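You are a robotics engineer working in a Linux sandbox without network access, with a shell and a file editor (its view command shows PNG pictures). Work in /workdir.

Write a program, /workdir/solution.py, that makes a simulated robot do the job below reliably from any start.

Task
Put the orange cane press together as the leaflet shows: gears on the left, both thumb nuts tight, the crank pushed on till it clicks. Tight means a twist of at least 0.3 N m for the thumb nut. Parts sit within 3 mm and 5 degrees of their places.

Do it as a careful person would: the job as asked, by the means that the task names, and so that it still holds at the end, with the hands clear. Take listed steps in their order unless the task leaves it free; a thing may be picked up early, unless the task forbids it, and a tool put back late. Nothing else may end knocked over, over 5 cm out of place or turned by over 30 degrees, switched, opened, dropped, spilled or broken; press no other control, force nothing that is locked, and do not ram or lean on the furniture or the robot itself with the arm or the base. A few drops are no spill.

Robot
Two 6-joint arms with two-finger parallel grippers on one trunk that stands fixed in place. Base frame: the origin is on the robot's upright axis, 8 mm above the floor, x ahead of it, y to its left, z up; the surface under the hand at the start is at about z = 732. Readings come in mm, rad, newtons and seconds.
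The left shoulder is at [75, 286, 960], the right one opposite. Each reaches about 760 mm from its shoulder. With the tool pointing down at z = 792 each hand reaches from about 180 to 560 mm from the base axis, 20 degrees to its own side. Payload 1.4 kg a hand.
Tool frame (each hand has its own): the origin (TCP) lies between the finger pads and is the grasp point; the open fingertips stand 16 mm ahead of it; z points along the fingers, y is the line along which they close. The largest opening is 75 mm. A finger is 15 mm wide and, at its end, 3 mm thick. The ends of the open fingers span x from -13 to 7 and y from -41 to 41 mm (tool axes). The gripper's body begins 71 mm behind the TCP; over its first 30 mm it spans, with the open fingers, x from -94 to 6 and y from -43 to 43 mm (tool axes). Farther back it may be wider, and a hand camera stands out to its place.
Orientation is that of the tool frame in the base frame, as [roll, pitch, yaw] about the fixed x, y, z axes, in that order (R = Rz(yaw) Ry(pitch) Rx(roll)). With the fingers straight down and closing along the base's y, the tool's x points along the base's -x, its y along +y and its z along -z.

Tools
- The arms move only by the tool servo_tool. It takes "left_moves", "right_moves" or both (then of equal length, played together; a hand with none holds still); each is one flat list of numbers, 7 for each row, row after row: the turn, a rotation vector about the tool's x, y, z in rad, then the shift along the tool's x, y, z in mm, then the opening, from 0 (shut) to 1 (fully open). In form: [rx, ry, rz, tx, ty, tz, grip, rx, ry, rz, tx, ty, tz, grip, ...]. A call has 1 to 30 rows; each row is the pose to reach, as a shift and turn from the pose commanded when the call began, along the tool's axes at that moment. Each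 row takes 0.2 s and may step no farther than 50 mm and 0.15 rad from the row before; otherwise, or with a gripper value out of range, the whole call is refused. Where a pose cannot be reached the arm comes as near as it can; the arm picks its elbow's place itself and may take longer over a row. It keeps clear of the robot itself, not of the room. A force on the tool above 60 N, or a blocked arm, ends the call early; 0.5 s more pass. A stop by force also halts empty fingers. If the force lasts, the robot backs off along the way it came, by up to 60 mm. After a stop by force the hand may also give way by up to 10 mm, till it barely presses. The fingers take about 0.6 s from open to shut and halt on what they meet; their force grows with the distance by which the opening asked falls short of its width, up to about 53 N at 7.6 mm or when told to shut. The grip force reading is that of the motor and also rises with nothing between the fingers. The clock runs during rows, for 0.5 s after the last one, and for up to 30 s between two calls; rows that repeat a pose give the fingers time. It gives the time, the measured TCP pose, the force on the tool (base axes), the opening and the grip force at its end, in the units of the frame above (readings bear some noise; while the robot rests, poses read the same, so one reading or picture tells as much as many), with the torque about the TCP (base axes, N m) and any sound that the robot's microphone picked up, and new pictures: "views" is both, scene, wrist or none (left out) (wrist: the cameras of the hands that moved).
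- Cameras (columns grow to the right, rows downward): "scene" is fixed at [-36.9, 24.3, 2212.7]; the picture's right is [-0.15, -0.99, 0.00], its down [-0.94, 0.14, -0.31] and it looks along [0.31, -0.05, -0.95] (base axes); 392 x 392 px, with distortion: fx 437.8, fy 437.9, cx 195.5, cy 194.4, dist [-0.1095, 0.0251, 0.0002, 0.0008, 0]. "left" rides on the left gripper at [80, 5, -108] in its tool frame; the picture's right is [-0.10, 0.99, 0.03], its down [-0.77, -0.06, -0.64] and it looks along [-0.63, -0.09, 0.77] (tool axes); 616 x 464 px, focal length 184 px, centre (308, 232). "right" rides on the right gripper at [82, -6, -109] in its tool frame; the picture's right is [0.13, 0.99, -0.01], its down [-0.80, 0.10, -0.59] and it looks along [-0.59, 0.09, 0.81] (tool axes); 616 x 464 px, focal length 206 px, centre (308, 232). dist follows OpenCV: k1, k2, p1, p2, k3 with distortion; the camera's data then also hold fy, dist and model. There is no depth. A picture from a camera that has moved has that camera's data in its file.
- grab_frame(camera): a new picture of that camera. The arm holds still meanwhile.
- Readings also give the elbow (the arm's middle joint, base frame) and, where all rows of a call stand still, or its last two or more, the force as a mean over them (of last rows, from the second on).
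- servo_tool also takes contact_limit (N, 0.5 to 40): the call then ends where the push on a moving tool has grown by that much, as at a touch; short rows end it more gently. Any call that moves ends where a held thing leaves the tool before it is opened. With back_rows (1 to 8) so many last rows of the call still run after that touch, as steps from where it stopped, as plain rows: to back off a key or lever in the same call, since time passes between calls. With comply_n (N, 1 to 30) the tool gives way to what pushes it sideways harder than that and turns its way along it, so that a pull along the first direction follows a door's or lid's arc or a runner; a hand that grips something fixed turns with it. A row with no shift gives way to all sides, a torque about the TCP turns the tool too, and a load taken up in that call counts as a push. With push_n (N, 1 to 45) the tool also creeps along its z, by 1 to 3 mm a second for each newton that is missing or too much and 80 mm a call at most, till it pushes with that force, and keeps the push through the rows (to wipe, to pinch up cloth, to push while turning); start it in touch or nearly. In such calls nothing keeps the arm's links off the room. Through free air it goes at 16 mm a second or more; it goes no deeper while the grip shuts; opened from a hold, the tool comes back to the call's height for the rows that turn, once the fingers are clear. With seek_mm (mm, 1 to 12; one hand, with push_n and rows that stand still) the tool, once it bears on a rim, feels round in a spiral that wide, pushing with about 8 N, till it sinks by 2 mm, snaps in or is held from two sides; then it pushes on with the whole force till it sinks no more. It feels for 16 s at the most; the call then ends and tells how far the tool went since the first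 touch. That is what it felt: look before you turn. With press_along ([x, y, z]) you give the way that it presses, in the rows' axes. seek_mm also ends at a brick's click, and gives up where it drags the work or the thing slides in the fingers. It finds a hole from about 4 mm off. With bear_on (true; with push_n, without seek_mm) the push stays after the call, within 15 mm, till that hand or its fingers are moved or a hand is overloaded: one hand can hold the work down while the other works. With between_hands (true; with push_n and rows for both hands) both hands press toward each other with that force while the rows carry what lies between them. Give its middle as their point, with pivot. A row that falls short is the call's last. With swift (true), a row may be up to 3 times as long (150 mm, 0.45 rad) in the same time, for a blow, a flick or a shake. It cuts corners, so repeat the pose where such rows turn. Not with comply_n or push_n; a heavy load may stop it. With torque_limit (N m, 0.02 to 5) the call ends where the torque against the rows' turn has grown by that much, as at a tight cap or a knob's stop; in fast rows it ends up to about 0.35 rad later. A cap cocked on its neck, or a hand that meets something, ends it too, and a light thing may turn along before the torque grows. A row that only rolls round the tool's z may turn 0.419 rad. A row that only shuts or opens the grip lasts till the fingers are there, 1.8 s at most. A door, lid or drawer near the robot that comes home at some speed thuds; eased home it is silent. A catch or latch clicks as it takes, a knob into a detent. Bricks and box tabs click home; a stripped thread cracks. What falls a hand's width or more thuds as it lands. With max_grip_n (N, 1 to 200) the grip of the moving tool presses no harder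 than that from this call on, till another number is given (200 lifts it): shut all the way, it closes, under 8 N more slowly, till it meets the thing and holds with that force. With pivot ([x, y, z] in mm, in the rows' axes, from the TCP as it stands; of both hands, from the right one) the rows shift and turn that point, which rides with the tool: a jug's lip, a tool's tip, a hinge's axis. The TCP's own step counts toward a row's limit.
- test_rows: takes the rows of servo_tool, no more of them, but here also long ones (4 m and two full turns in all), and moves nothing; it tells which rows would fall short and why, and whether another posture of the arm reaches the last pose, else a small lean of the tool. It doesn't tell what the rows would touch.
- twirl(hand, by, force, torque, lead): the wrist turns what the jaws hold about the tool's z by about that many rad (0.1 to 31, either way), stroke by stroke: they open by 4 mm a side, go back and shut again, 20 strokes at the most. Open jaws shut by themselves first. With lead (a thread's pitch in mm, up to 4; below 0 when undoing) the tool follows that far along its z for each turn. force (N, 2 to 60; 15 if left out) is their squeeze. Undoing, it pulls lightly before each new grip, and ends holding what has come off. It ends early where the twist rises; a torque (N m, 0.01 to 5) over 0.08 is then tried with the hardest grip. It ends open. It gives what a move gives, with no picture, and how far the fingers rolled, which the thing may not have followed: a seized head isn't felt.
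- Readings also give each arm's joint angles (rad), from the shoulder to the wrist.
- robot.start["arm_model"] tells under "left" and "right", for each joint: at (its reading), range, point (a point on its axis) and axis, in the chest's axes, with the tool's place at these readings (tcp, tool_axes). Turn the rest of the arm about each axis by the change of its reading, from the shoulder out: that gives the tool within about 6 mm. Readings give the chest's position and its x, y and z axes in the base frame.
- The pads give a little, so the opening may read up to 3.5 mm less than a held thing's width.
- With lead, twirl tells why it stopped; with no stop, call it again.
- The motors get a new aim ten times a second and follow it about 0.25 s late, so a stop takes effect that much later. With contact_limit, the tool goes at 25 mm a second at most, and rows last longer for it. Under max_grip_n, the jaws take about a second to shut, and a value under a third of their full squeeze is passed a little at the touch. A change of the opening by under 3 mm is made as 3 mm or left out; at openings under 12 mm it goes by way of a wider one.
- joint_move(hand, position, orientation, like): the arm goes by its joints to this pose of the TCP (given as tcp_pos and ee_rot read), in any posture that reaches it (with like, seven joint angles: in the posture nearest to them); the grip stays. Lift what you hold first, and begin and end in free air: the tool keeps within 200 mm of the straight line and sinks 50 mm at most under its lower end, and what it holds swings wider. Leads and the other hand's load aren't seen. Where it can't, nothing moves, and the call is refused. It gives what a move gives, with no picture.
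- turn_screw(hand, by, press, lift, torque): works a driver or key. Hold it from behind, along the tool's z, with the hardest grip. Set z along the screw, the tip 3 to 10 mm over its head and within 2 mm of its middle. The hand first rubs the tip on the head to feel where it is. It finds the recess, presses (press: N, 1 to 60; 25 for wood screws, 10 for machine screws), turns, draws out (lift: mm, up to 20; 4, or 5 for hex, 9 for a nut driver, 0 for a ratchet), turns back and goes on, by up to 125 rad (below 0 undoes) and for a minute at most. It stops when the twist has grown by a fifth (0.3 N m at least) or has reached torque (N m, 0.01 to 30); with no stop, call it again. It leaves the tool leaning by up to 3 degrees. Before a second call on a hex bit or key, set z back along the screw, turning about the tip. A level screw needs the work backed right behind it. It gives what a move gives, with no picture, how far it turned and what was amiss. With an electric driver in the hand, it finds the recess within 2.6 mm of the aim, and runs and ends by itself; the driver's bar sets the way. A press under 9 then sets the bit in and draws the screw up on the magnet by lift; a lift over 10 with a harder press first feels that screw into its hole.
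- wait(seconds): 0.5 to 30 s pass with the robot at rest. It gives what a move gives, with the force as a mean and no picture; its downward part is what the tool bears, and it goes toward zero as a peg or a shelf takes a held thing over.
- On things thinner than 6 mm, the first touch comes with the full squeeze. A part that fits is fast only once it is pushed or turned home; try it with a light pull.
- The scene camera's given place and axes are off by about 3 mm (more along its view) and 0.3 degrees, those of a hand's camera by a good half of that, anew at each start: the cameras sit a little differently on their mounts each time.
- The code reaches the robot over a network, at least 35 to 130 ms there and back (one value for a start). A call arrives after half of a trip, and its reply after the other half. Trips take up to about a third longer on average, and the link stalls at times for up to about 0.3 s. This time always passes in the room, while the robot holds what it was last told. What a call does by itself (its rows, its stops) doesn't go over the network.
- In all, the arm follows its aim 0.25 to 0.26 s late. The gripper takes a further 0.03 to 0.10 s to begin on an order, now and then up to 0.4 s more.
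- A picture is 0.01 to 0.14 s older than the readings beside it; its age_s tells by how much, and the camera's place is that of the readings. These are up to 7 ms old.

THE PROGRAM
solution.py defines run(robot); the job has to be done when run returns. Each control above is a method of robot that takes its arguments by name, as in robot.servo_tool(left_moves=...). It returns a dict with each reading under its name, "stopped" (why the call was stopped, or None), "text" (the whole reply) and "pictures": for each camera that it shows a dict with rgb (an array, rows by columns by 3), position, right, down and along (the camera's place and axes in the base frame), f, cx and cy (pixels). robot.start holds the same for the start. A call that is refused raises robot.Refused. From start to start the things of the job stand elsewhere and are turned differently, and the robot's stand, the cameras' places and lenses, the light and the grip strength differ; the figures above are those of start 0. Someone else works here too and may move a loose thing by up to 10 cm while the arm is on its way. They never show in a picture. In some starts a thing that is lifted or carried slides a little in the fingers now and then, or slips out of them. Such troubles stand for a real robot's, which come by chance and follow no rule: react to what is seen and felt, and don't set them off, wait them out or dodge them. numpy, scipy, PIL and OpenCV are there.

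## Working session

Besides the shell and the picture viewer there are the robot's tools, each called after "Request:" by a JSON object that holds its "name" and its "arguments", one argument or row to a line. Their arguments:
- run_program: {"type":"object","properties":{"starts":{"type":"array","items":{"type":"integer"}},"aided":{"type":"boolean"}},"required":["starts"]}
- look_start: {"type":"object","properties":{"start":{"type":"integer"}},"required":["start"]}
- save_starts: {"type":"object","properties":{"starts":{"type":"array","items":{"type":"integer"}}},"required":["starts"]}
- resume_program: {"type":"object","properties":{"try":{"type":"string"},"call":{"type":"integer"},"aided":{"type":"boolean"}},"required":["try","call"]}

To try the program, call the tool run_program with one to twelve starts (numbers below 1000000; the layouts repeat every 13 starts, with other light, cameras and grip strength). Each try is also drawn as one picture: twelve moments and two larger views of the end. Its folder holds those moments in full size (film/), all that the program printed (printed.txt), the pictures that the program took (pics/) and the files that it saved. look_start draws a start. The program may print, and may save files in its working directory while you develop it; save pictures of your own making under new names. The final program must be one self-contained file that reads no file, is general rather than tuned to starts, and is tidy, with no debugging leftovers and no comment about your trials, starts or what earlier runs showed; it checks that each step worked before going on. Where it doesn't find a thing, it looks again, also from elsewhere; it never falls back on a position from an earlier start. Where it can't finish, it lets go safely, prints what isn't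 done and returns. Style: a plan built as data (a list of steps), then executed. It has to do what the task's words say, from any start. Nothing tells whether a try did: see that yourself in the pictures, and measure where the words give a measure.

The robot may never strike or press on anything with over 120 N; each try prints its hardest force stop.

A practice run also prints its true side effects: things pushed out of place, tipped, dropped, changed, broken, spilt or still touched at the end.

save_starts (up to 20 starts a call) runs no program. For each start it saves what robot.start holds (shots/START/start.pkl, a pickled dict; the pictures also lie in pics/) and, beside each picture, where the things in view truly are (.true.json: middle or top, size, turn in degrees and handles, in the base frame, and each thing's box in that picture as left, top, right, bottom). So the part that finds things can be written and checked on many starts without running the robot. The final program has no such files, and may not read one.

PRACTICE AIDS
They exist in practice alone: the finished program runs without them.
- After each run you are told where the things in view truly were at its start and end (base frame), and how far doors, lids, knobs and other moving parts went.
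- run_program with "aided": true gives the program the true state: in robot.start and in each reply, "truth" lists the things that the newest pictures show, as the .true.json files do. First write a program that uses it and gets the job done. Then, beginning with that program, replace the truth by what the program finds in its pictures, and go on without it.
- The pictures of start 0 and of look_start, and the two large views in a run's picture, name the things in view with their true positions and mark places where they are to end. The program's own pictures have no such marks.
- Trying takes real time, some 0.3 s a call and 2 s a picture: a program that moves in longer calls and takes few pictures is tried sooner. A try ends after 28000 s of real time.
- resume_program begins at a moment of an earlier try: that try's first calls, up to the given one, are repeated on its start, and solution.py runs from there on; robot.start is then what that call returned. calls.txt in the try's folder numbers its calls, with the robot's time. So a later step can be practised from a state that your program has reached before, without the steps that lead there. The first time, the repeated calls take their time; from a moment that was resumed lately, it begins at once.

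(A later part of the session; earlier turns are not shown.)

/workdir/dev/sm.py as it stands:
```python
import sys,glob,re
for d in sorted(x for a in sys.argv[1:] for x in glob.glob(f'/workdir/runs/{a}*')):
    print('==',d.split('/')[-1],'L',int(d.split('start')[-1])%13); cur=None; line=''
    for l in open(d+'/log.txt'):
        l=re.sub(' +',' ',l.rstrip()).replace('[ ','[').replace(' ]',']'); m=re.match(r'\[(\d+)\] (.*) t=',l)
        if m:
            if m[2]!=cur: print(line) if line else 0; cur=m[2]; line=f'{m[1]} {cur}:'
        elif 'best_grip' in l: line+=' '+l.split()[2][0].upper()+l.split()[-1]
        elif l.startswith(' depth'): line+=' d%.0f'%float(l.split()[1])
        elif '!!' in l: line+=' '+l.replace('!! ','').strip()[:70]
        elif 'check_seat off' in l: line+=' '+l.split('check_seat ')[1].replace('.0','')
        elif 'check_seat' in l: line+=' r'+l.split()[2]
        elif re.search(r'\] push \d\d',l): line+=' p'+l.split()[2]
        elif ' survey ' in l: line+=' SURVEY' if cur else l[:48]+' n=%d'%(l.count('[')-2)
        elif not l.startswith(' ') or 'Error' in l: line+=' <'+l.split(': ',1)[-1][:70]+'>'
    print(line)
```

Request:
{"name": "run_program", "arguments": {
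  "starts": [131,132,136,142],
  "aided": true
}}

```text
start 131: the program ran to its end; ended at 1180 s after 679 calls; force stops 0; side effects: none; picture: runs/032_start131/film.png
truly, at the start (base frame, mm): juice pan middle [687.0, -39.0, 761.0], turned 59.0 degrees; brass bearing middle [438.0, -263.0, 760.0], turned 131.0 degrees; brass bearing middle [354.0, -107.0, 760.0], turned 117.0 degrees; white bearing middle [315.0, -192.0, 772.0], turned -103.0 degrees; white bearing middle [444.0, 3.0, 772.0], turned 156.0 degrees; black bearing middle [418.0, 110.0, 766.0], turned 58.0 degrees; black bearing middle [520.0, 134.0, 766.0], turned 23.0 degrees; green gear roller middle [510.0, -335.0, 783.0], turned -98.0 degrees; blue gear roller middle [585.0, -341.0, 783.0], turned -116.0 degrees; top plate middle [377.0, -363.0, 764.0], turned -143.0 degrees; thumb nut middle [426.0, 183.0, 758.0], turned 3.0 degrees; thumb nut middle [585.0, 121.0, 758.0], turned 59.0 degrees; press crank middle [326.0, 65.0, 761.0], turned 160.0 degrees; roller rest middle [547.0, -338.0, 759.0], turned -84.0 degrees; press leaflet middle [838.0, -381.0, 882.0], turned -70.0 degrees
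truly, at the end (base frame, mm): juice pan middle [476.0, -139.0, 772.0], turned 94.0 degrees; brass bearing middle [478.0, -191.0, 804.0], turned 94.0 degrees; brass bearing middle [471.0, -81.0, 804.0], turned 93.0 degrees; white bearing middle [479.0, -191.0, 837.0], turned -86.0 degrees; white bearing middle [471.0, -80.0, 837.0], turned 94.0 degrees; black bearing middle [470.0, -80.0, 875.0], turned 94.0 degrees; green gear roller middle [475.0, -130.0, 814.0], turned 4.0 degrees; blue gear roller middle [475.0, -141.0, 859.0], turned -176.0 degrees; top plate middle [475.0, -136.0, 907.0], turned 94.0 degrees; thumb nut middle [426.0, 183.0, 758.0], turned 3.0 degrees; thumb nut middle [443.0, -83.0, 908.0], turned -135.0 degrees; press crank middle [326.0, 65.0, 761.0], turned 160.0 degrees

start 132: the program ran to its end; ended at 688 s after 482 calls; force stops 0; side effects: none; picture: runs/032_start132/film.png
truly, at the start (base frame, mm): juice pan middle [382.0, -407.0, 744.0], turned -108.0 degrees; brass bearing middle [415.0, -296.0, 743.0], turned 163.0 degrees; brass bearing middle [495.0, 137.0, 743.0], turned 4.0 degrees; white bearing middle [374.0, 272.0, 756.0], turned -101.0 degrees; white bearing middle [528.0, 73.0, 756.0], turned -174.0 degrees; black bearing middle [348.0, -71.0, 749.0], turned -141.0 degrees; black bearing middle [564.0, 244.0, 749.0], turned 117.0 degrees; green gear roller middle [534.0, -355.0, 765.0], turned -161.0 degrees; blue gear roller middle [605.0, -374.0, 765.0], turned -160.0 degrees; top plate middle [672.0, -69.0, 747.0], turned 17.0 degrees; thumb nut middle [403.0, -140.0, 741.0], turned 49.0 degrees; thumb nut middle [392.0, 197.0, 741.0], turned -55.0 degrees; press crank middle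 [383.0, 66.0, 744.0], turned 33.0 degrees
truly, at the end (base frame, mm): juice pan middle [494.0, -152.0, 757.0], turned -96.0 degrees; brass bearing middle [502.0, -92.0, 791.0], turned 84.0 degrees; brass bearing middle [349.0, -324.0, 743.0], turned -156.0 degrees; white bearing middle [374.0, 272.0, 756.0], turned -101.0 degrees; white bearing middle [528.0, 67.0, 756.0], turned -170.0 degrees; black bearing middle [348.0, -71.0, 749.0], turned -141.0 degrees; black bearing middle [564.0, 244.0, 749.0], turned 117.0 degrees; green gear roller middle [534.0, -355.0, 765.0], turned -161.0 degrees; blue gear roller middle [605.0, -374.0, 765.0], turned -160.0 degrees; top plate middle [672.0, -69.0, 747.0], turned 17.0 degrees; thumb nut middle [403.0, -140.0, 741.0], turned 49.0 degrees; thumb nut middle [392.0, 197.0, 741.0], turned -55.0 degrees; press crank middle [383.0, 66.0, 744.0], turned 33.0 degrees

start 136: the program ran to its end; ended at 332 s after 193 calls; force stops 0; side effects: none; picture: runs/032_start136/film.png
truly, at the start (base frame, mm): juice pan middle [328.0, -7.0, 761.0], turned 1.0 degrees; brass bearing middle [438.0, -123.0, 760.0], turned 162.0 degrees; brass bearing middle [215.0, 49.0, 760.0], turned 63.0 degrees; white bearing middle [459.0, 190.0, 773.0], turned -150.0 degrees; white bearing middle [535.0, 99.0, 773.0], turned -27.0 degrees; black bearing middle [483.0, -219.0, 766.0], turned 139.0 degrees; black bearing middle [386.0, 227.0, 766.0], turned -26.0 degrees; green gear roller middle [672.0, -203.0, 784.0], turned -48.0 degrees; blue gear roller middle [733.0, -167.0, 784.0], turned -50.0 degrees; top plate middle [607.0, 241.0, 764.0], turned 101.0 degrees; thumb nut middle [237.0, 156.0,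 758.0], turned -132.0 degrees; thumb nut middle [345.0, 326.0, 758.0], turned 88.0 degrees; press crank middle [579.0, -331.0, 761.0], turned -119.0 degrees; roller rest middle [702.0, -185.0, 758.0], turned -49.0 degrees
truly, at the end (base frame, mm): juice pan middle [512.0, -36.0, 774.0], turned 132.0 degrees; brass bearing middle [472.0, 7.0, 807.0], turned 133.0 degrees; brass bearing middle [321.0, 57.0, 760.0], turned -33.0 degrees; white bearing middle [459.0, 190.0, 773.0], turned -150.0 degrees; white bearing middle [535.0, 99.0, 773.0], turned -27.0 degrees; black bearing middle [483.0, -219.0, 766.0], turned 139.0 degrees; black bearing middle [386.0, 227.0, 766.0], turned -26.0 degrees; green gear roller middle [672.0, -203.0, 784.0], turned -48.0 degrees; blue gear roller middle [733.0, -167.0, 784.0], turned -50.0 degrees; top plate middle [607.0, 241.0, 764.0], turned 101.0 degrees; thumb nut middle [237.0, 156.0, 758.0], turned -132.0 degrees; thumb nut middle [345.0, 326.0, 758.0], turned 88.0 degrees; press crank middle [579.0, -331.0, 761.0], turned -119.0 degrees

start 142: the program ran to its end; ended at 1350 s after 954 calls; force stops 0; side effects: cp plate is still touched; picture: runs/032_start142/film.png
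truly, at the start (base frame, mm): juice pan middle [290.0, -346.0, 743.0], turned 78.0 degrees; brass bearing middle [306.0, -183.0, 742.0], turned 15.0 degrees; brass bearing middle [491.0, 55.0, 742.0], turned 93.0 degrees; white bearing middle [314.0, 219.0, 754.0], turned -26.0 degrees; white bearing middle [540.0, -80.0, 754.0], turned 25.0 degrees; black bearing middle [448.0, 204.0, 748.0], turned 130.0 degrees; black bearing middle [393.0, 249.0, 748.0], turned 15.0 degrees; green gear roller middle [530.0, -293.0, 764.0], turned -93.0 degrees; blue gear roller middle [600.0, -310.0, 764.0], turned -97.0 degrees; top plate middle [709.0, -6.0, 746.0], turned 166.0 degrees; thumb nut middle [320.0, -47.0, 739.0], turned -32.0 degrees; thumb nut middle [534.0, 302.0, 739.0], turned 135.0 degrees; press crank middle [351.0, 99.0, 743.0], turned -165.0 degrees
truly, at the end (base frame, mm): juice pan middle [437.0, -102.0, 755.0], turned -94.0 degrees; black bearing middle [441.0, -40.0, 865.0], turned 87.0 degrees; black bearing middle [434.0, -159.0, 865.0], turned 87.0 degrees; green gear roller middle [438.0, -93.0, 800.0], turned -3.0 degrees; blue gear roller middle [438.0, -107.0, 847.0], turned -3.0 degrees; top plate middle [441.0, -97.0, 940.0], turned 86.0 degrees; thumb nut middle [320.0, -47.0, 739.0], turned -32.0 degrees; thumb nut middle [534.0, 302.0, 739.0], turned 135.0 degrees; press crank middle [351.0, 99.0, 743.0], turned -165.0 degrees; roller rest middle [557.0, -302.0, 739.0], turned -93.0 degrees; press leaflet middle [768.0, -388.0, 863.0], turned -100.0 degrees
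```

```bash
cd /workdir/dev && python3 sm.py 032
```

```text
== 032_start131 L 1
 [6-27] survey scale 0.959 [475. -140. 744.] thu n=13
27 juice pan: R50 d6 [44] stopped in row 6 (right hand): the force on the tool changed by a r0.54 off [0.8 -2. -0.6 -0.7 0.6 1.2] truth [476, -139, 772] 94 0
63 left brass bearing: R20 d10 r0.69 off [0.5 -0.3 0.7 -0.9 -0.3 -1.3] truth [471, -81, 804] 93 0
91 right brass bearing: R35 d4 r0.73 off [-0. 0.1 0.5 -0.2 -0.9 0.1] truth [478, -191, 804] 94 0
114 green gear roller: R30 d6 r0.60 off [0.6 0.4 0.3 -0. -0.8 -0.2] truth [475, -130, 814] 4 90
139 left white bearing: R21 d10 <the white bearing did not go in> d10 r0.71 off [0.1 0.4 0.9 0.6 -0.6 -0.3] truth [471, -81, 837] 94 0
173 right white bearing: R14 d8 r0.76 off [0.3 -0.2 1.1 0.1 -0.1 -0.1] truth [479, -191, 837] -87 0
194 blue gear roller: R18 d12 r0.64 off [-0.2 0.8 -0.2 -0.6 -1.2 -0.4] truth [474, -142, 859] -176 90
223 left black bearing: L40 d6 r0.78 off [0.4 -0.5 0.7 -0.4 0. -0.4] truth [471, -81, 875] 94 0
272 right black bearing: L15 R10 d8 r0.73 off [0.5 0.3 0.2 -0.2 0.2 0.7] truth [478, -192, 875] -86 0
318 top plate: R6 d9 r0.72 off [0.4 -0. 1.2 0.1 -0.2 0.1] truth [475, -136, 907] 94 0
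337 left thumb nut: L30 <the thumb nut is not where it was> L30 d-0 d8
505 right thumb nut: R30 <the fingers did not get to the thumb nut> R30 <the fingers did not get to the thumb nut> R30 <the fingers did not get to the thumb nut> R30 <the fingers did not get to the thumb nut> R30 <the fingers did not get to the thumb nut> R30 <the fingers did not get to the thumb nut> R31 <the fingers did not get to the thumb nut> R31 <the fingers did not get to the thumb nut> R31 <the fingers did not get to the thumb nut> R31 <the fingers did not get to the thumb nut> R31 <the fingers did not get to the thumb nut> R31 <the fingers did not get to the thumb nut> R31 <the fingers did not get to the thumb nut> R31 <the fingers did not get to the thumb nut> R31 <the fingers did not get to the thumb nut> R31 <the fingers did not get to the thumb nut> <GAVE UP> <END 679 1180.3 92.932087456>
== 032_start132 L 2
 [8-29] survey scale 1.031 [493. -153. 727.] thu n=13
29 juice pan: R0 d5 r0.57 off [-3.3 -0.8 0.2 1.8 1.6 2.3] truth [494, -152, 757] -96 0
60 left brass bearing: R15 d7 r0.63 off [-0.3 0. 0.3 -1.1 0.6 -0.5] truth [502, -92, 791] 84 0
86 right brass bearing: R40 d4 [103] stopped in row 11 (right hand): the force on the tool changed by <the brass bearing did not go in> d7 [114] stopped in row 11 (right hand): the force on the tool changed by <the brass bearing did not go in> d4 [125] stopped in row 12 (right hand): the force on the tool changed by <the brass bearing did not go in> d4 d4 d3 d2 d4 d2 d1 d4 <the brass bearing did not find its way in> d3 d4 d2 d1 d3 d1 d2 d2 <the brass bearing did not find its way in> d3 d2 d3 d1 d3 d1 d1 d3 <the brass bearing did not find its way in> d2 d2 d2 d2 d2 d1 d1 d3 <the brass bearing did not find its way in> d2 d2 d2 d1 d2 d1 d1 d2 <the brass bearing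 did not find its way in> d4 [383] stopped in row 5 (right hand): the force on the tool changed by  <the brass bearing did not go in> d5 [400] stopped in row 5 (right hand): the force on the tool changed by  <the brass bearing did not go in> d0 d0 d0 d4 d4 [432] stopped in row 6 (right hand): the force on the tool changed by  <the brass bearing did not go in> d4 [444] stopped in row 6 (right hand): the force on the tool changed by  <the brass bearing did not go in> d4 [454] stopped in row 5 (right hand): the force on the tool changed by  <the brass bearing did not go in> d4 [464] stopped in row 5 (right hand): the force on the tool changed by  <the brass bearing did not go in> d4 [475] stopped in row 5 (right hand): the force on the tool changed by  <the brass bearing did not go in> <GAVE UP> <END 482 687.8 65.427085432>
== 032_start136 L 6
 [6-27] survey scale 1.026 [510. -34. 740.] thum n=13
27 juice pan: R0 d5 r0.61 off [0.5 0.9 -0.4 -1.2 1.4 -1.3] truth [512, -36, 774] 132 0
52 left brass bearing: R20 d6 r0.56 off [0.3 0. 0.3 0. -0.1 1.] truth [472, 7, 807] 133 0
73 right brass bearing: R40 <the right arm stopped short: out of reach> R40 <the right arm stopped short: out of reach> R40 <the right arm stopped short: out of reach> R40 <the right arm stopped short: out of reach> R39 <the right arm stopped short: out of reach> R44 <the right arm stopped short: out of reach> R44 <the right arm stopped short: out of reach> R44 <the right arm stopped short: out of reach> R43 <the right arm stopped short: out of reach> R43 <the right arm stopped short: out of reach> R43 <the right arm stopped short: out of reach> R43 <the right arm stopped short: out of reach> R42 <the right arm stopped short: out of reach> R42 <the right arm stopped short: out of reach> R42 d1 d2 d2 d2 d1 d4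 d4 [185] stopped in row 6 (right hand): the force on the tool changed by  <the brass bearing did not go in> <GAVE UP> <END 193 332.4 44.809607997>
== 032_start142 L 12
 [8-29] survey scale 1.017 [432. -105. 734.] thu n=13
29 juice pan: R0 d9 r0.64 off [-0.7 -0.6 -0.2 1.5 0.4 0.6] truth [437, -102, 755] -94 0
59 left brass bearing: R5 d11 r0.63 off [0.4 -0.5 0.3 -2.4 0.2 -0.1] truth [441, -40, 789] -94 0
80 right brass bearing: R25 d9 r0.72 off [-0.1 -0.2 1. -1. -0.2 -0.1] truth [434, -159, 789] 88 0
103 green gear roller: R30 d6 r0.61 off [1.5 0.1 1.2 -0.2 -0.7 -0.] truth [440, -93, 800] -3 90
125 left white bearing: R15 d9 r0.65 off [0.3 -0.3 0.4 -0.1 -0.3 -0.2] truth [441, -41, 824] 87 0
145 right white bearing: R25 d8 [164] stopped in row 6 (right hand): the force on the tool changed by  <the white bearing did not go in> d7 [175] stopped in row 7 (right hand): the force on the tool changed by  <the white bearing did not go in> d8 [185] stopped in row 6 (right hand): the force on the tool changed by  <the white bearing did not go in> d8 [196] stopped in row 6 (right hand): the force on the tool changed by  <the white bearing did not go in> d9 [207] stopped in row 5 (right hand): the force on the tool changed by  <the white bearing did not go in> d8 [217] stopped in row 6 (right hand): the force on the tool changed by  <the white bearing did not go in> d9 [227] stopped in row 5 (right hand): the force on the tool changed by  <the white bearing did not go in> d10 r0.72 off [-0.1 -1.1 0.8 -0. -0. 0.4] truth [435, -160, 824] -92 0
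266 blue gear roller: R24 d4 d5 <the blue gear roller did not go in> d8 r0.54 off [-0.6 0.1 1.4 -0.7 0.6 0.1] truth [437, -107, 847] -3 90
310 left black bearing: L25 d8 r0.64 off [0.2 0.2 1. -0.5 -0. 0.] truth [441, -40, 865] 87 0
343 right black bearing: L50 d1 d1 d1 d4 d1 d3 d0 d0 <the black bearing did not find its way in> d5 <the black bearing did not go in> d3 d2 d-0 d1 d2 d3 d6 r0.57 off [-0.5 -0.2 1.3 0.2 -0.5 1.] truth [434, -160, 865] 87 0
835 top plate: L50 d4 <the top plate did not go in> [918] stopped in row 4 (left hand): the force on the tool changed by a d3 [948] stopped in row 3 (left hand): the force on the tool changed by a d-13 <the top plate is not seen in the fingers> <there is no place to put the top plate> <there is no place to put the top plate> <there is no place to put the top plate> <Traceback (most recent call last):> <raise RuntimeError('stuck')> <stuck>
```

```bash
cd /workdir; ls; wc -l src/*.py; cat dev/cfg.py; cat dev/harness.py
```

```text
dev
pics
runs
shots
solution.py
src
start0
   173 src/p1_geometry.py
   209 src/p2_shapes.py
   221 src/p3_vision.py
    92 src/p4_things.py
   197 src/p5_filter.py
   230 src/p6_world.py
   175 src/p7_hand.py
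   275 src/p8_planner.py
   443 src/p9_work.py
  2015 total

from dv import *
import traceback,json
class Proxy:
    def __init__(s,r): s.r=r; s.start=r.start; s.Refused=r.Refused; s.n=0; s.L=[]; s.truth=None; s.clock=0; s.k=0; s.swung=0; s.last=-9
    def __getattr__(s,name):
        def f(**k):
            s.n+=1; o=getattr(s.r,name)(**k); s.L.append((s.n,name,k,{a:b for a,b in o.items() if a!='pictures'}))
            if o.get('truth') and o.get('pictures'): s.truth=o['truth']
            for c,p in (o.get('pictures') or {}).items():
                os.makedirs('raw',exist_ok=True); cv2.imwrite(f'raw/{s.n}.png',p['rgb'][...,::-1]); json.dump({a:np.array(b).tolist() for a,b in p.items() if a!='rgb'},open(f'raw/{s.n}.json','w'))
            s.clock=o.get('clock',s.clock)
            for l in o['text'].split('\n'):
                if any(x in l.lower() for x in('sound','heard','click','thud','crack')) or l.startswith('stopped') and 'grew' not in l and 'touch' not in l: print(f'   [{s.n}] !!',l[:200])
            return o
        return f
def install(P,cfg):
    def trace(cls,name,fmt):
        f=getattr(cls,name)
        def g(*a,**k):
            n=P.n; r=f(*a,**k); t=fmt(r,*a,**k)
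            if t: print(f'  [{n}-{P.n}] {name}',t)
            return r
        setattr(cls,name,g)
    def fs(r,h,goal,within,point=np.eye(4),axes=np.eye(4),*a,**k): return f'{r:.1f} '+str((np.kron(np.eye(2),inv(axes[:3,:3]))@difference(h.pose()@point,goal)*np.repeat([1,1/DEG],3)).round(1))+f' F{h.force.round()}'
    trace(Hand,'settle',fs)
    trace(Hand,'grip',lambda r,h,o,*a,**k:f'{o:.0f} -> {h.width}')
    trace(Hand,'weigh',lambda r,h,*a:h.weight and f'{h.weight:.2f} +-{h.weight_variance**.5:.2f} F{h.force.round()}')
    def fg(r,h,wp,*a,**k):
        if sys._getframe(2).f_code.co_name in('slide',): return 'off '+str((difference(h.pose(),h.pose(wp[-1]))*np.repeat([1,1/DEG],3)).round(1))+f' F{h.force.round()}'
    trace(Hand,'feel',lambda r,h,p:f'{r} off '+str((difference(h.pose(),p[-1])*np.repeat([1,1/DEG],3)).round(1))+f' F{h.force.round()}')
    if cfg.get('GLIDES'): trace(Hand,'glide',fg)
    trace(Hand,'play',lambda r,h,*a,**k:P.A.append((P.n,h.side,h.aim,h.q,h.force,h.moment,h.width,h.drag.copy())))
    trace(Planner,'best_grip',lambda r,p,t,*a:r and f'{r[0].side} at {origin(t.pose()).round()} tilt {math.acos(-(t.pose()@p.grips[r[1]])[2,2])/DEG:.0f}')
    trace(Hand,'push',lambda r,h,f,p:f'{norm(f):.0f} F{h.force.round()}')
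    wl=Worker.way_left
    def way_left(w,t,s):
        r=wl(w,t,s); f=sys._getframe(1)
        if f.f_code.co_name=='enter' and P.swung==P.n: print(f'  depth {s.entry-r:.1f}',t.carrier.force)
        elif f.f_code.co_name in('lower_in','push_on'): print(f'  left {r:.1f}')
        return r
    Worker.way_left=way_left
    trace(Hand,'swing',lambda r,h,t:setattr(P,'swung',P.n))
    def fc(r,w,t,s):
        W=w.world; m=[x for x in P.truth or () if t.kind.name in x['name']]; x=m and min(m,key=lambda x:norm(centre(W,t)-x['centre']))
        return f"off {(difference(t.place.value,W.sized(s.seat))*np.repeat([1,1/DEG],3)).round(1)} "+(f"truth {x['centre']} {x['yaw']} {x['tilt']}" if x else '')
    for s in PLAN:
        if s.finish is Worker.check_seat: s.finish=lambda w,t,s:w.check_seat(t,s)
    trace(Worker,'check_seat',fc)
    trace(Worker,'survey',lambda r,w,*a:f'scale {w.world.scale:.3f} {origin(w.world.frame.pose()).round()} '+' '.join(t.kind.name[:5]+str(origin(t.pose()).round().astype(int)[:2]) for t in w.world.loose_things()))
    ob=World.observe; P.A=[]; os.makedirs('ov',exist_ok=True)
    def observe(w,v,t,*a,**k):
        b=inv(w.frame.pose())@t.pose(); r=ob(w,v,t,*a,**k); who=sys._getframe(1).f_code.co_name
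        if t is w.frame: v.fr=r
        if who not in('look','survey') and not (who=='tried' and a[0]==np.inf) and not who.startswith('<'):
            d=difference(inv(w.frame.pose())@t.pose(),b)*np.repeat([1,1/DEG],3); R=lambda x:'-' if x is None else '%.2f'%x
            print(f'  [{P.n}] {who} {R(r)} frame {R(getattr(v,"fr",None))} moved {d.round(1)}'+(' true '+str((-terr(w,t,P.truth)[0]+origin(w.frame.pose())).round(1)) if P.truth and terr(w,t,P.truth)[0] is not None else ''))
            cv2.imwrite(f'ov/{P.n}.jpg',label(draw(v,[(x.kind.shape,w.body(x),w.blockers(v,x)) for x in [t]+[x for x in w.things if x is w.frame or x.carrier is w.frame and x is not t]],3,crop=60,size=(520,520)),f'{P.n} {who} {R(r)}'))
        return r
    World.observe=observe
def run(robot):
    sys.stdout=open('log.txt','w',buffering=1); cfg={}; exec(open('/workdir/dev/cfg.py').read(),globals(),cfg); P=Proxy(robot); install(P,cfg); t0=time.process_time()
    adv=Worker.advance
    def advance(w,step,planner):
        P.k=getattr(P,'k',0)+1 if getattr(P,'last',-9)>=P.n-1 else 0; P.last=P.n
        if P.k>2: raise RuntimeError('stuck')
        save((w,PLAN.index(step),P.n),f's{P.n}.pkl'); print(f'[{P.n}] {step.title} t={P.clock:.0f} cpu={time.process_time()-t0:.0f}'); return adv(w,step,planner)
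    Worker.advance=advance
    try:
        if cfg.get('RESUME'): w,first,P.n=load('/workdir/runs/'+cfg['RESUME'],P)
        else: w,first=Worker(P),0; w.begin()
        if 'pre' in cfg: cfg['pre'](w,P)
        for i in cfg.get('STEPS',range(99)):
            if first<=i<len(PLAN) and not w.carry_out(PLAN[i]): print('GAVE UP'); break
        if 'STEPS' not in cfg: w.park()
        save((w,i+1 if 'i' in dir() else first,P.n),f's{P.n}.pkl'); print('END',P.n,P.clock,time.process_time()-t0)
        if 'post' in cfg: cfg['post'](w,P)
    except Exception: traceback.print_exc(file=sys.stdout)
    pickle.dump((P.L,P.A),open('L.pkl','wb'))
```

```bash
cd /workdir; cat src/p9_*.py
```

```text
# ------------------------------------------------------------------------------------- the work

SURVEY = ((-15, 340, 1020, 5), (5, 430, 1060, 28), (35, 420, 1060, 25), (55, 350, 1020, 5))
MOST_MOVES = 16
TIGHT, EMPTY = 0.5, 0.9
GROPING = np.array([0.6 * math.sqrt(k) * turn("z", 2.4 * k)[:2, 0] for k in range(24)])


class Worker:
    """Looks, moves and fetches things."""

    def __init__(self, robot):
        self.robot, self.belief = robot, Filter()
        self.hands = [Hand(robot, side, self.belief) for side in SIDES]
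        self.world = World(self.belief, self.hands, robot.start["pictures"]["scene"])
        self.busy, self.surveys = None, 0

    def scene(self):
        return self.world.scene_view(self.robot.grab_frame(camera="scene")["pictures"]["scene"])

    def begin(self):
        """Lifts both arms and swings them aside."""
        for hand in self.hands:
            hand.rest_here()
            lifted, parked = hand.q - (0, 0.35, 0, 0, 0, 0), stance(hand.side, *PARKED)
            hand.glide([lifted, np.r_[parked[0], lifted[1:]], parked], opening=FULL_OPENING)
            hand.rest_here()

    def look_around(self):
        """Views of the whole table from all cameras, each time from slightly other places."""
        self.park()
        views, change = [self.scene()], (0, 10, -10)[self.surveys % 3] * np.array([1, 0, -1, 0])
        self.surveys += 1
        for hand in self.hands:
            for place in SURVEY + change:
                hand.glide([stance(hand.side, *place)], opening=FULL_OPENING)
                views.insert(1, self.world.hand_view(hand, hand.picture()))
            hand.glide([stance(hand.side, *place) for place in (SURVEY[2], SURVEY[1], PARKED)])
        return views

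    def survey(self, extra=()):
        """Finds the frame, and the parts that are not known yet or no longer where they were."""
        world, views = self.world, self.look_around()

        def rating(thing):
            return max(world.observe(view, thing) for view in views) if thing else UNSEEN

        untouched = world.frame is None
        if untouched:
            world.frame = world.discover(views[:1] if self.surveys == 1 else views, FRAME, (np.abs(AREA_X - 480) < 230) & (np.abs(AREA_Y) < 350))
            if rating(world.frame) < LIKELY:
                world.things, world.frame = [], None
                raise Setback("the frame is not seen")
            world.find_table_top(views)
        else:
            for thing in [thing for thing in [world.frame] + world.loose_things() if rating(thing) < LIKELY and thing.kind.grips]:
                world.forget(thing)
        wanted = ON_THE_TABLE + extra
        for kind in wanted:
            if len(world.find(kind)) < wanted.count(kind):
                thing = world.discover(views, kind, world.table_top * world.trust, kind.rests + kind.falls * (not untouched))
                if thing and rating(thing) < (SURE if kind in extra else UNSEEN):
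                    world.forget(thing)
            if kind is BLUE and untouched:
                world.find_rest(views)

    def go(self, hand, q, opening=None):
        """Takes a hand to a posture by a clear way, once the other one has made room."""
        if self.busy not in (None, hand):
            self.park()
        self.busy = hand
        route = [hand.q, *Room(self.world, hand).route(q, max(hand.width, opening or 0))]
        hand.drag = (hand.drag + USUAL_DRAG) / 2
        hand.glide(route[1:], opening=opening)
        hand.weigh(route[-2])

    def park(self):
        if self.busy:
            self.go(self.busy, stance(self.busy.side, *PARKED))
        self.busy = None

    def look(self, hand, subject=None):
        """Takes a picture with a hand's camera and learns from the things near it, but for the subject."""
        world = self.world
        view = world.hand_view(hand, hand.picture())
        hand.forget_views()
        world.observe(view, world.frame, 0.42)
        for thing in world.loose_things():
            if thing is not subject and norm(origin(thing.pose() - view.pose())) < 330:
                self.belief.loosen(thing.place, world.lying(thing.place.value, 0.7, 0.02))
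                world.observe(view, thing, 0.5)
        return view

    def look_at(self, thing, hand):
        """Takes a picture from where a hand's camera sees the thing well."""
        world, body = self.world, self.world.body(thing)
        room, middle = Room(world, hand), apply(body, [thing.kind.shape.centre])[0]
        bearing = math.atan2(*(middle - arm_base(hand.side))[1::-1])
        back, aside, up, tilt, roll = grid((-40, 20, 80), (-90, -45, 0, 45, 90), (70, 120, 170, 220), (0.2, 0.55), (-0.9, 0, 0.9))
        tools = shift(*middle) @ turn("z", bearing) @ tool_pose((-back, aside, up), 0, tilt, roll)
        others = [(other.kind.bulk, world.body(other), -0.5) for other in world.things if other is not thing]
        points, normals, _ = (values[::5] for values in thing.kind.shape.faces)
        points, normals = apply(body, points), normals @ body[:3, :3].T
        costs = room.strain(tools, 0 * Z) / 2
        for i in np.flatnonzero(np.isfinite(costs)):
            camera = tools[i] @ hand.lens
            rays = points - origin(camera)
            seen = in_sight(origin(camera), points, others + [(gripper_shape(FULL_OPENING), tools[i], 3)]) & (unit(rays) @ camera[:3, 2] > 0.7)
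            area = (seen * np.maximum(-(unit(rays) * normals).sum(1), 0)).mean() * (150 / max(norm(rays).mean(), 150))**2
            costs[i] += 0.5 / (area + 0.01) + norm((hand.joints(tools[i]) - hand.q) * LEVERS) / 300
        _, choice = cheapest(costs, lambda i: np.inf if room.freedom(hand.joints(tools[i]), FULL_OPENING) < 20 else 0, 300)
        if choice is None:
            raise Setback(f"the {thing.kind.name} cannot be looked at")
        self.go(hand, hand.joints(tools[choice]), FULL_OPENING)
        return self.look(hand, thing)

    def look_at_load(self, hand, thing):
        """Sees how the thing sits in the fingers, as it may have slid."""
        view, grip = self.look(hand, thing), inv(thing.place.value)
        sliding = twist_spread((1, 0.1, 1), (0.005, 0.04, 0.005), grip)
        self.belief.loosen(thing.place, sliding)
        if self.world.observe(view, thing, 0.48) < 0.48:
            self.belief.loosen(thing.place, 25 * sliding)
            if self.world.observe(view, thing) < LIKELY:
                self.belief.loosen(thing.place, -25 * sliding)
                raise Setback(f"the {thing.kind.name} is not seen in the fingers")

    def make_sure(self, hand, thing, tool):
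        """Looks whether a thing is still at its place. Gives a tool pose at the thing, set right by that look."""
        world, grip = self.world, inv(thing.pose()) @ tool
        if world.confirm(self.look(hand, thing), thing) < LIKELY:
            world.trust[around(thing.pose(), 30)] *= 0.6
            world.forget(thing)
            raise Setback(f"the {thing.kind.name} is gone")
        if np.abs(difference(thing.pose() @ grip, tool) / tolerance(15, 15, 15, 14)).max() > 1:
            raise Setback(f"the {thing.kind.name} is not where it was")
        return thing.pose() @ grip

    def draw_nearer(self, thing):
        """Drags a thing that cannot be gripped where it lies."""
        hand, tool, way = best_pull(self.world, thing)
        self.go(hand, hand.joints(raised(tool, 40 * Z)), 0)
        tool = self.make_sure(hand, thing, tool)
        hand.feel(between(hand.pose(), tool, 4))
        hand.rub(np.vstack([[tool] * 3, between(tool, raised(tool, way), 5)]), 5)
        hand.slide(raised(tool, way + 50 * Z))
        place = raised(thing.place.value, way)
        self.belief.reset(thing.place, place, self.world.lying(place, 10, 0.2))
        self.world.confirm(self.look(hand, thing), thing)

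    def pick(self, thing, planner):
        """Goes over a thing, makes sure of its place, grips it and lifts it."""
        world, choice = self.world, planner.best_grip(thing, self.busy)
        if choice is None:
            return self.draw_nearer(thing)
        hand, number = choice
        grip, opening = planner.grips[number], planner.opening(number)
        tool = thing.pose() @ grip
        self.go(hand, hand.joints(raised(tool, way_out(tool))), FULL_OPENING)
        tool = self.make_sure(hand, thing, tool)
        hand.glide(hand.line(hand.pose(), raised(tool, way_out(tool, 40)), raised(tool, 5 * Z)), 12, opening)
        hand.settle(raised(tool, 4 * Z), tolerance(1.5, 1.5, 4, 2), tries=4)
        if hand.settle(tool, tolerance(2, 2, 1.3, 2.5), tries=5) > 2.5:
            hand.slide(raised(tool, way_out(tool)))
            raise Setback(f"the fingers did not get to the {thing.kind.name}")
        hand.grip(0)
        if hand.width <= EMPTY or abs(hand.width - planner.widths[number]) > 3.5:
            hand.grip(opening)
            hand.slide(raised(tool, way_out(tool)))
            raise Setback(f"the fingers missed the {thing.kind.name}")
        place = inv(hand.pose()) @ thing.pose()
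        off = untwist(place @ grip) * (1, 0, 1, 0, 1, 0)
        place = twist(off) @ inv(grip)
        world.hand_over(thing, hand, place, twist_spread((2.5, 0.7, 2.5), (0.015, 0.06, 0.015), inv(place)))
        hand.bear(thing.kind.weight, apply(place, [thing.kind.balance])[0])
        hand.slide(raised(tool, way_out(tool)))

    def set_down(self, hand, thing, spot, seen=True):
        """Puts the held thing on the table, by touch alone if it is not seen how it is held."""
        world = self.world
        self.go(hand, hand.joints(raised(spot, 45 * Z) @ inv(thing.place.value)))
        if seen:
            self.look_at_load(hand, thing)
            hand.feel(between(hand.pose(), raised(spot, 10 * Z) @ inv(thing.place.value), 4))
            if hand.settle(raised(spot, 7 * Z), tolerance(4, 4, 4, 1.5), thing.place.value, tries=3) > 2.5:
                world.trust[around(spot, 30)] *= 0.9
                hand.slide(raised(hand.pose(), 30 * Z))
                raise Setback("something lies in the way")
        hand.feel(between(hand.pose(), spot @ inv(thing.place.value), 2))
        place = inv(world.table.pose()) @ spot
        place = shift(*(origin(thing.pose()) - origin(spot))[:2]) @ place
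        hand.release(20)
        world.hand_over(thing, world.table, place, world.lying(place, 3, 0.08))
        hand.slide(raised(hand.pose(), way_out(hand.pose())))

    def enter(self, hand, thing, step, release):
        """Brings the held thing into the mouth of its seat; if it meets the rim, tries a little aside.

        Gives its poses on the way in, by the way that is left.
        """
        world, mouth = self.world, step.entry

        def on_way(left, aside=0.0):
            way = max(left - step.drops[release], 0) * step.direction + aside
            return world.frame.pose() @ world.sized(raised(step.releases[release], way))

        self.go(hand, hand.joints(on_way(step.entry + step.hover) @ inv(thing.place.value)))
        self.look_at_load(hand, thing)
        for aside in step.play * GROPING[:step.tries] @ [X, np.cross(X, step.direction)]:
            hand.drag = (hand.drag + USUAL_DRAG) / 2
            hand.slide(*(on_way(mouth + spare, aside) @ inv(thing.place.value) for spare in (12, 9)))
            axes = world.frame.pose()[:3, :3]
            turns, tangent = hand.arc(axes @ step.direction, thing.place.value)
            axes += np.outer(tangent - axes @ step.direction, step.direction)
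            for _ in range(3):
                self.look_at_load(hand, thing)
                before = thing.pose()
                miss = hand.settle(raised(on_way(mouth, aside), 7 * tangent), step.aim, thing.place.value, axes)
                if miss < 1 and norm(origin(thing.pose() - before)) < 6:
                    break
            hand.swing(turns * (step.entry - step.probe - self.way_left(thing, step)))
            depth = step.entry - self.way_left(thing, step)
            if depth > step.probe / 2:
                return on_way
            mouth = step.entry - np.clip(depth - 1.5, -2.5, 2.5)
        hand.slide(on_way(step.entry + step.hover) @ inv(thing.place.value))
        raise Setback(f"the {thing.kind.name} did not find its way in")

    def way_left(self, thing, step):
        """How far a thing is from its seat along the way in, going by its foremost corner."""
        world, corners = self.world, thing.kind.shape.corners
        now = apply(world.sized(inv(world.frame.pose()) @ thing.pose(), -1), corners)
        return (now @ step.direction).min() - (apply(step.seat, corners) @ step.direction).min()

    def let_go(self, hand, thing, step, way):
        hand.release(12)
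        self.world.hand_over(thing, self.world.frame, self.world.sized(step.seat), twist_spread(1.5, 0.03))
        hand.slide(raised(hand.pose(), way))

    def lower_in(self, hand, thing, step, release):
        """Lowers the held thing into its seat and lets it go."""
        on_way, frame = self.enter(hand, thing, step, release), self.world.frame
        for left in step.stops:
            hand.feel(between(hand.pose(), on_way(left) @ inv(thing.place.value), 4))
            with contextlib.suppress(Setback):
                self.look_at_load(hand, thing)
            hand.settle(on_way(left), tolerance(1.0, 0.8, 3, 1.0), thing.place.value, frame.pose(), 5)
        hand.feel(between(hand.pose(), on_way(0) @ inv(thing.place.value), 3))
        if self.way_left(thing, step) > step.drops[release] + 6:
            hand.slide(on_way(step.entry + step.hover) @ inv(thing.place.value))
            raise Setback(f"the {thing.kind.name} did not go in")
        self.let_go(hand, thing, step, origin(on_way(step.entry + step.hover) - thing.pose()))

    def push_on(self, hand, thing, step, release):
        """Slides the held crank onto its shaft, pushes ever harder till it clicks, and tries it with a light pull."""
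        on_way, clicks = self.enter(hand, thing, step, release), hand.clicks
        inwards, hub = -self.world.frame.pose()[:3, :3] @ step.direction, thing.place.value
        for force, (x, z) in zip(range(3, 60, 3), np.vstack([0 * GROPING[:6], 6 * GROPING])):
            if hand.clicks == clicks and (force < 10 or self.way_left(thing, step) < 6):
                hand.push(force * inwards, hub @ shift(x, 0, z))
        for force in (10, 4, 0, -3, -4):
            hand.push(force * inwards, hub)
        if hand.clicks == clicks or self.way_left(thing, step) > 11:
            hand.feel(between(hand.pose(), on_way(step.entry + step.hover) @ inv(hub), 4))
            if self.way_left(thing, step) > step.entry:
                raise Setback(f"the {thing.kind.name} did not click")
        for force in (1.5, 0):
            hand.push(force * inwards, hub)
        thing.fitted = True
        self.let_go(hand, thing, step, -50 * hand.pose()[:3, 2])

    def check_seat(self, thing, step):
        """Looks whether a thing has come to its seat. If it hangs on the way there, it is taken out again."""
        world, seat = self.world, self.world.sized(step.seat)
        places = raised(seat, np.arange(0, step.entry, 7)[:, None] * step.direction)
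        for hand in sorted(self.hands, key=lambda hand: hand is not self.busy):
            view = self.look_at(thing, hand)
            if world.observe(view, thing, SURE) >= SURE or world.locate(view, thing, places, lambda _: twist_spread((1.5, 1.5, 3), 0.04)) >= LIKELY:
                break
        else:
            self.survey((thing.kind,))
            if len(world.find(thing.kind)) > ON_THE_TABLE.count(thing.kind):
                world.forget(thing)
                raise Setback(f"the {thing.kind.name} has fallen out")
        thing.fitted = True

    def screw_down(self, nut, step):
        """Turns a nut down its stud, stroke by stroke, till it sits on the plate and has twice withstood the twist."""
        world, seat = self.world, self.world.sized(step.seat)
        hand, stroke = best_stroke(world, world.frame.pose() @ seat, nut)
        world.hand_over(nut, world.frame, raised(seat, THREAD_LENGTH * Z), twist_spread((0.4, 0.4, 4), (0.01, 0.01, 0.2)))
        self.go(hand, hand.joints(raised(nut.pose() @ stroke[0], 35 * Z)), NUT_WIDTH + 18)
        stops = misses = 0
        for _ in range(round(3 * math.pi * THREAD_LENGTH / THREAD_PITCH / STROKE_STEP / (len(stroke) - 1))):
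            self.belief.loosen(nut.place, twist_spread((0, 0, 1), (0, 0, 0.1)))
            misses = misses + 1 if world.observe(self.look(hand, nut), nut) < LIKELY else 0
            height = max(0, (nut.place.value - seat)[2, 3])
            if stops > 1 or misses > 2:
                break
            tools = world.frame.pose() @ raised(seat, height * Z) @ stroke
            hand.slide(tools[0])
            hand.settle(tools[0], tolerance(2, 2, 1.5, 3), tries=2)
            hand.grip(0)
            if abs(hand.width - NUT_WIDTH * world.scale) > 4:
                misses = 3
            else:
                stops = 0 if hand.rub(tools[1:], 5 * (height > 6), torque_limit=TIGHT) else stops + 1
            hand.grip(NUT_WIDTH + 18)
            way_back = hand.joints(tools[::-1])
            hand.glide(way_back[norm(way_back - hand.q).argmin():], 50)
        hand.slide(raised(hand.pose(), 35 * Z))
        nut.fitted = stops > 1 and height < 2.5
        if not nut.fitted:
            raise Setback("the nut did not go down tight")

    def advance(self, step, planner):
        """Does the next thing that the step needs. Tells whether the step is done."""
        world = self.world
        parts = [thing for thing in world.find(step.kind) if not thing.fitted]
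        if not parts:
            raise Setback(f"no {step.kind.name} is seen")
        thing = min(parts, key=lambda part: (part.carrier is world.table, norm(origin(part.pose() - world.frame.pose()))))
        if thing.carrier is world.table:
            self.pick(thing, planner)
        elif thing.carrier is world.frame:
            step.finish(self, thing, step)
        else:
            try:
                self.look_at_load(thing.carrier, thing)
            except Setback:
                self.put_away(thing, planner)
                raise
            release, spot = planner.best_place(thing)
            if spot is None:
                step.fit(self, thing.carrier, thing, step, release)
            else:
                self.set_down(thing.carrier, thing, spot)
        return thing.fitted

    def put_away(self, thing, planner):
        if thing.carrier.width > EMPTY:
            self.set_down(thing.carrier, thing, planner.best_place(thing, may_fit=False)[1], seen=False)

    def held_things(self):
        return [thing for thing in self.world.things if thing.carrier in self.hands]

    def take_stock(self, kind):
        """Notes what has slipped from the fingers, and looks for the parts of a kind if one is missing."""
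        for thing in self.held_things():
            if thing.carrier.width <= EMPTY:
                thing.carrier.release(12)
                self.world.forget(thing)
        if len(self.world.find(kind)) < ON_THE_TABLE.count(kind):
            self.survey()

    def carry_out(self, step):
        planner = None
        for _ in range(MOST_MOVES):
            try:
                self.take_stock(step.kind)
                planner = planner or Planner(self.world, step)
                if self.advance(step, planner):
                    return True
            except (Setback, self.robot.Refused) as setback:
                print(f"{step.title}: {setback}")
        for thing in self.held_things():
            with contextlib.suppress(Setback, self.robot.Refused):
                self.put_away(thing, planner)
        return False


# ------------------------------------------------------------------------------------- the plan

@dataclass(eq=False)
class Step:
    """One part to fit. It comes to its `seat` in the frame against `direction`, and meets its guides `entry` before.

    It is lined up there within `aim`, held in one of the `attitudes`, and let go one of the `drops` short of the seat.
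    """
    title: str
    kind: Kind
    seat: np.ndarray
    attitudes: np.ndarray
    entry: float
    aim: np.ndarray
    play: float
    hover: float = 38
    drops: tuple = (0,)
    direction: tuple = (0, 0, 1)
    stops: tuple = ()
    probe: float = 8
    tries: int = 8
    fit: callable = Worker.lower_in
    finish: callable = Worker.check_seat

    def __post_init__(self):
        self.direction = np.array(self.direction, float)
        which, self.drops = grid(np.arange(len(self.attitudes)), self.drops)
        self.releases = raised(self.seat @ self.attitudes[which], self.drops[:, None] * self.direction)


EITHER_WAY = turn("z", np.array([0, math.pi]))
ANY_TURN = np.arange(0, 360, 15) * DEG
FAR_EDGE_UP = np.vstack([shift(-56) @ turn("y", -tilt * DEG) @ shift(55) @ EITHER_WAY for tilt in (25, 30)])


def bearing_steps(kind, height, drops):
    return [Step(f"{side} {kind.name}", kind, shift(0, -SIDES[side] * CHEEK_Y, height), EITHER_WAY, POST_TOP - height,
                 tolerance(0.9, 0.45, 3.5, (1.8, 1.8, 1.0)), 1.0, drops=drops) for side in SIDES]


def roller_step(kind, height):
    return Step(kind.name, kind, shift(z=height), turn("y", ANY_TURN), POST_TOP + 22 - height, tolerance(2.5, 1.5, 5, 1.5), 2.0, 30, (1, 5), stops=(30,))


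def nut_step(side):
    seat = shift(SIDES[side] * STUD_X, -SIDES[side] * CHEEK_Y, POST_TOP + PLATE_THICKNESS)
    return Step(f"{side} thumb nut", NUT, seat, turn("z", ANY_TURN), STUD_TOP - seat[2, 3], tolerance(0.4, 0.4, 3.5, (1.5, 1.5, 8)), 0.8, 25,
                (THREAD_LENGTH,), finish=Worker.screw_down)


PLAN = [
    Step("juice pan", PAN, shift(z=BASE_TOP), FAR_EDGE_UP, POST_TOP - BASE_TOP, tolerance(3.0, 1.2, 5, 1.5), 2.0, 25, (2,), stops=(60, 12)),
    *bearing_steps(BRASS, SLOT_FOOT, (16, 24, 32, 40, 48)),
    roller_step(GREEN, GREEN_AXIS),
    *bearing_steps(WHITE, GREEN_AXIS, (0, 8, 16, 24)),
    roller_step(BLUE, BLUE_AXIS),
    *bearing_steps(BLACK, BLUE_AXIS, (8, 14)),
    Step("top plate", PLATE, shift(z=POST_TOP), EITHER_WAY, STUD_TOP - POST_TOP, tolerance(0.55, 0.55, 3, (1.3, 1.3, 0.4)), 1.2, 25),
    *map(nut_step, SIDES),
    Step("crank", CRANK, shift(0, 18 - BLUE_END, BLUE_AXIS), turn("y", np.arange(-90, 91, 15) * DEG), 18,
         tolerance(0.4, 3.5, 0.4, (1.2, 5, 1.2)), 1.0, 25, direction=(0, -1, 0), probe=15, tries=24, fit=Worker.push_on),
]


def run(robot):
    worker = Worker(robot)
    with contextlib.suppress(Setback, robot.Refused):
        worker.begin()
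    undone = list(itertools.dropwhile(worker.carry_out, PLAN))
    with contextlib.suppress(Setback, robot.Refused):
        worker.park()
    print("Not done: " + ", ".join(step.title for step in undone) if undone else "The press is put together.")
```

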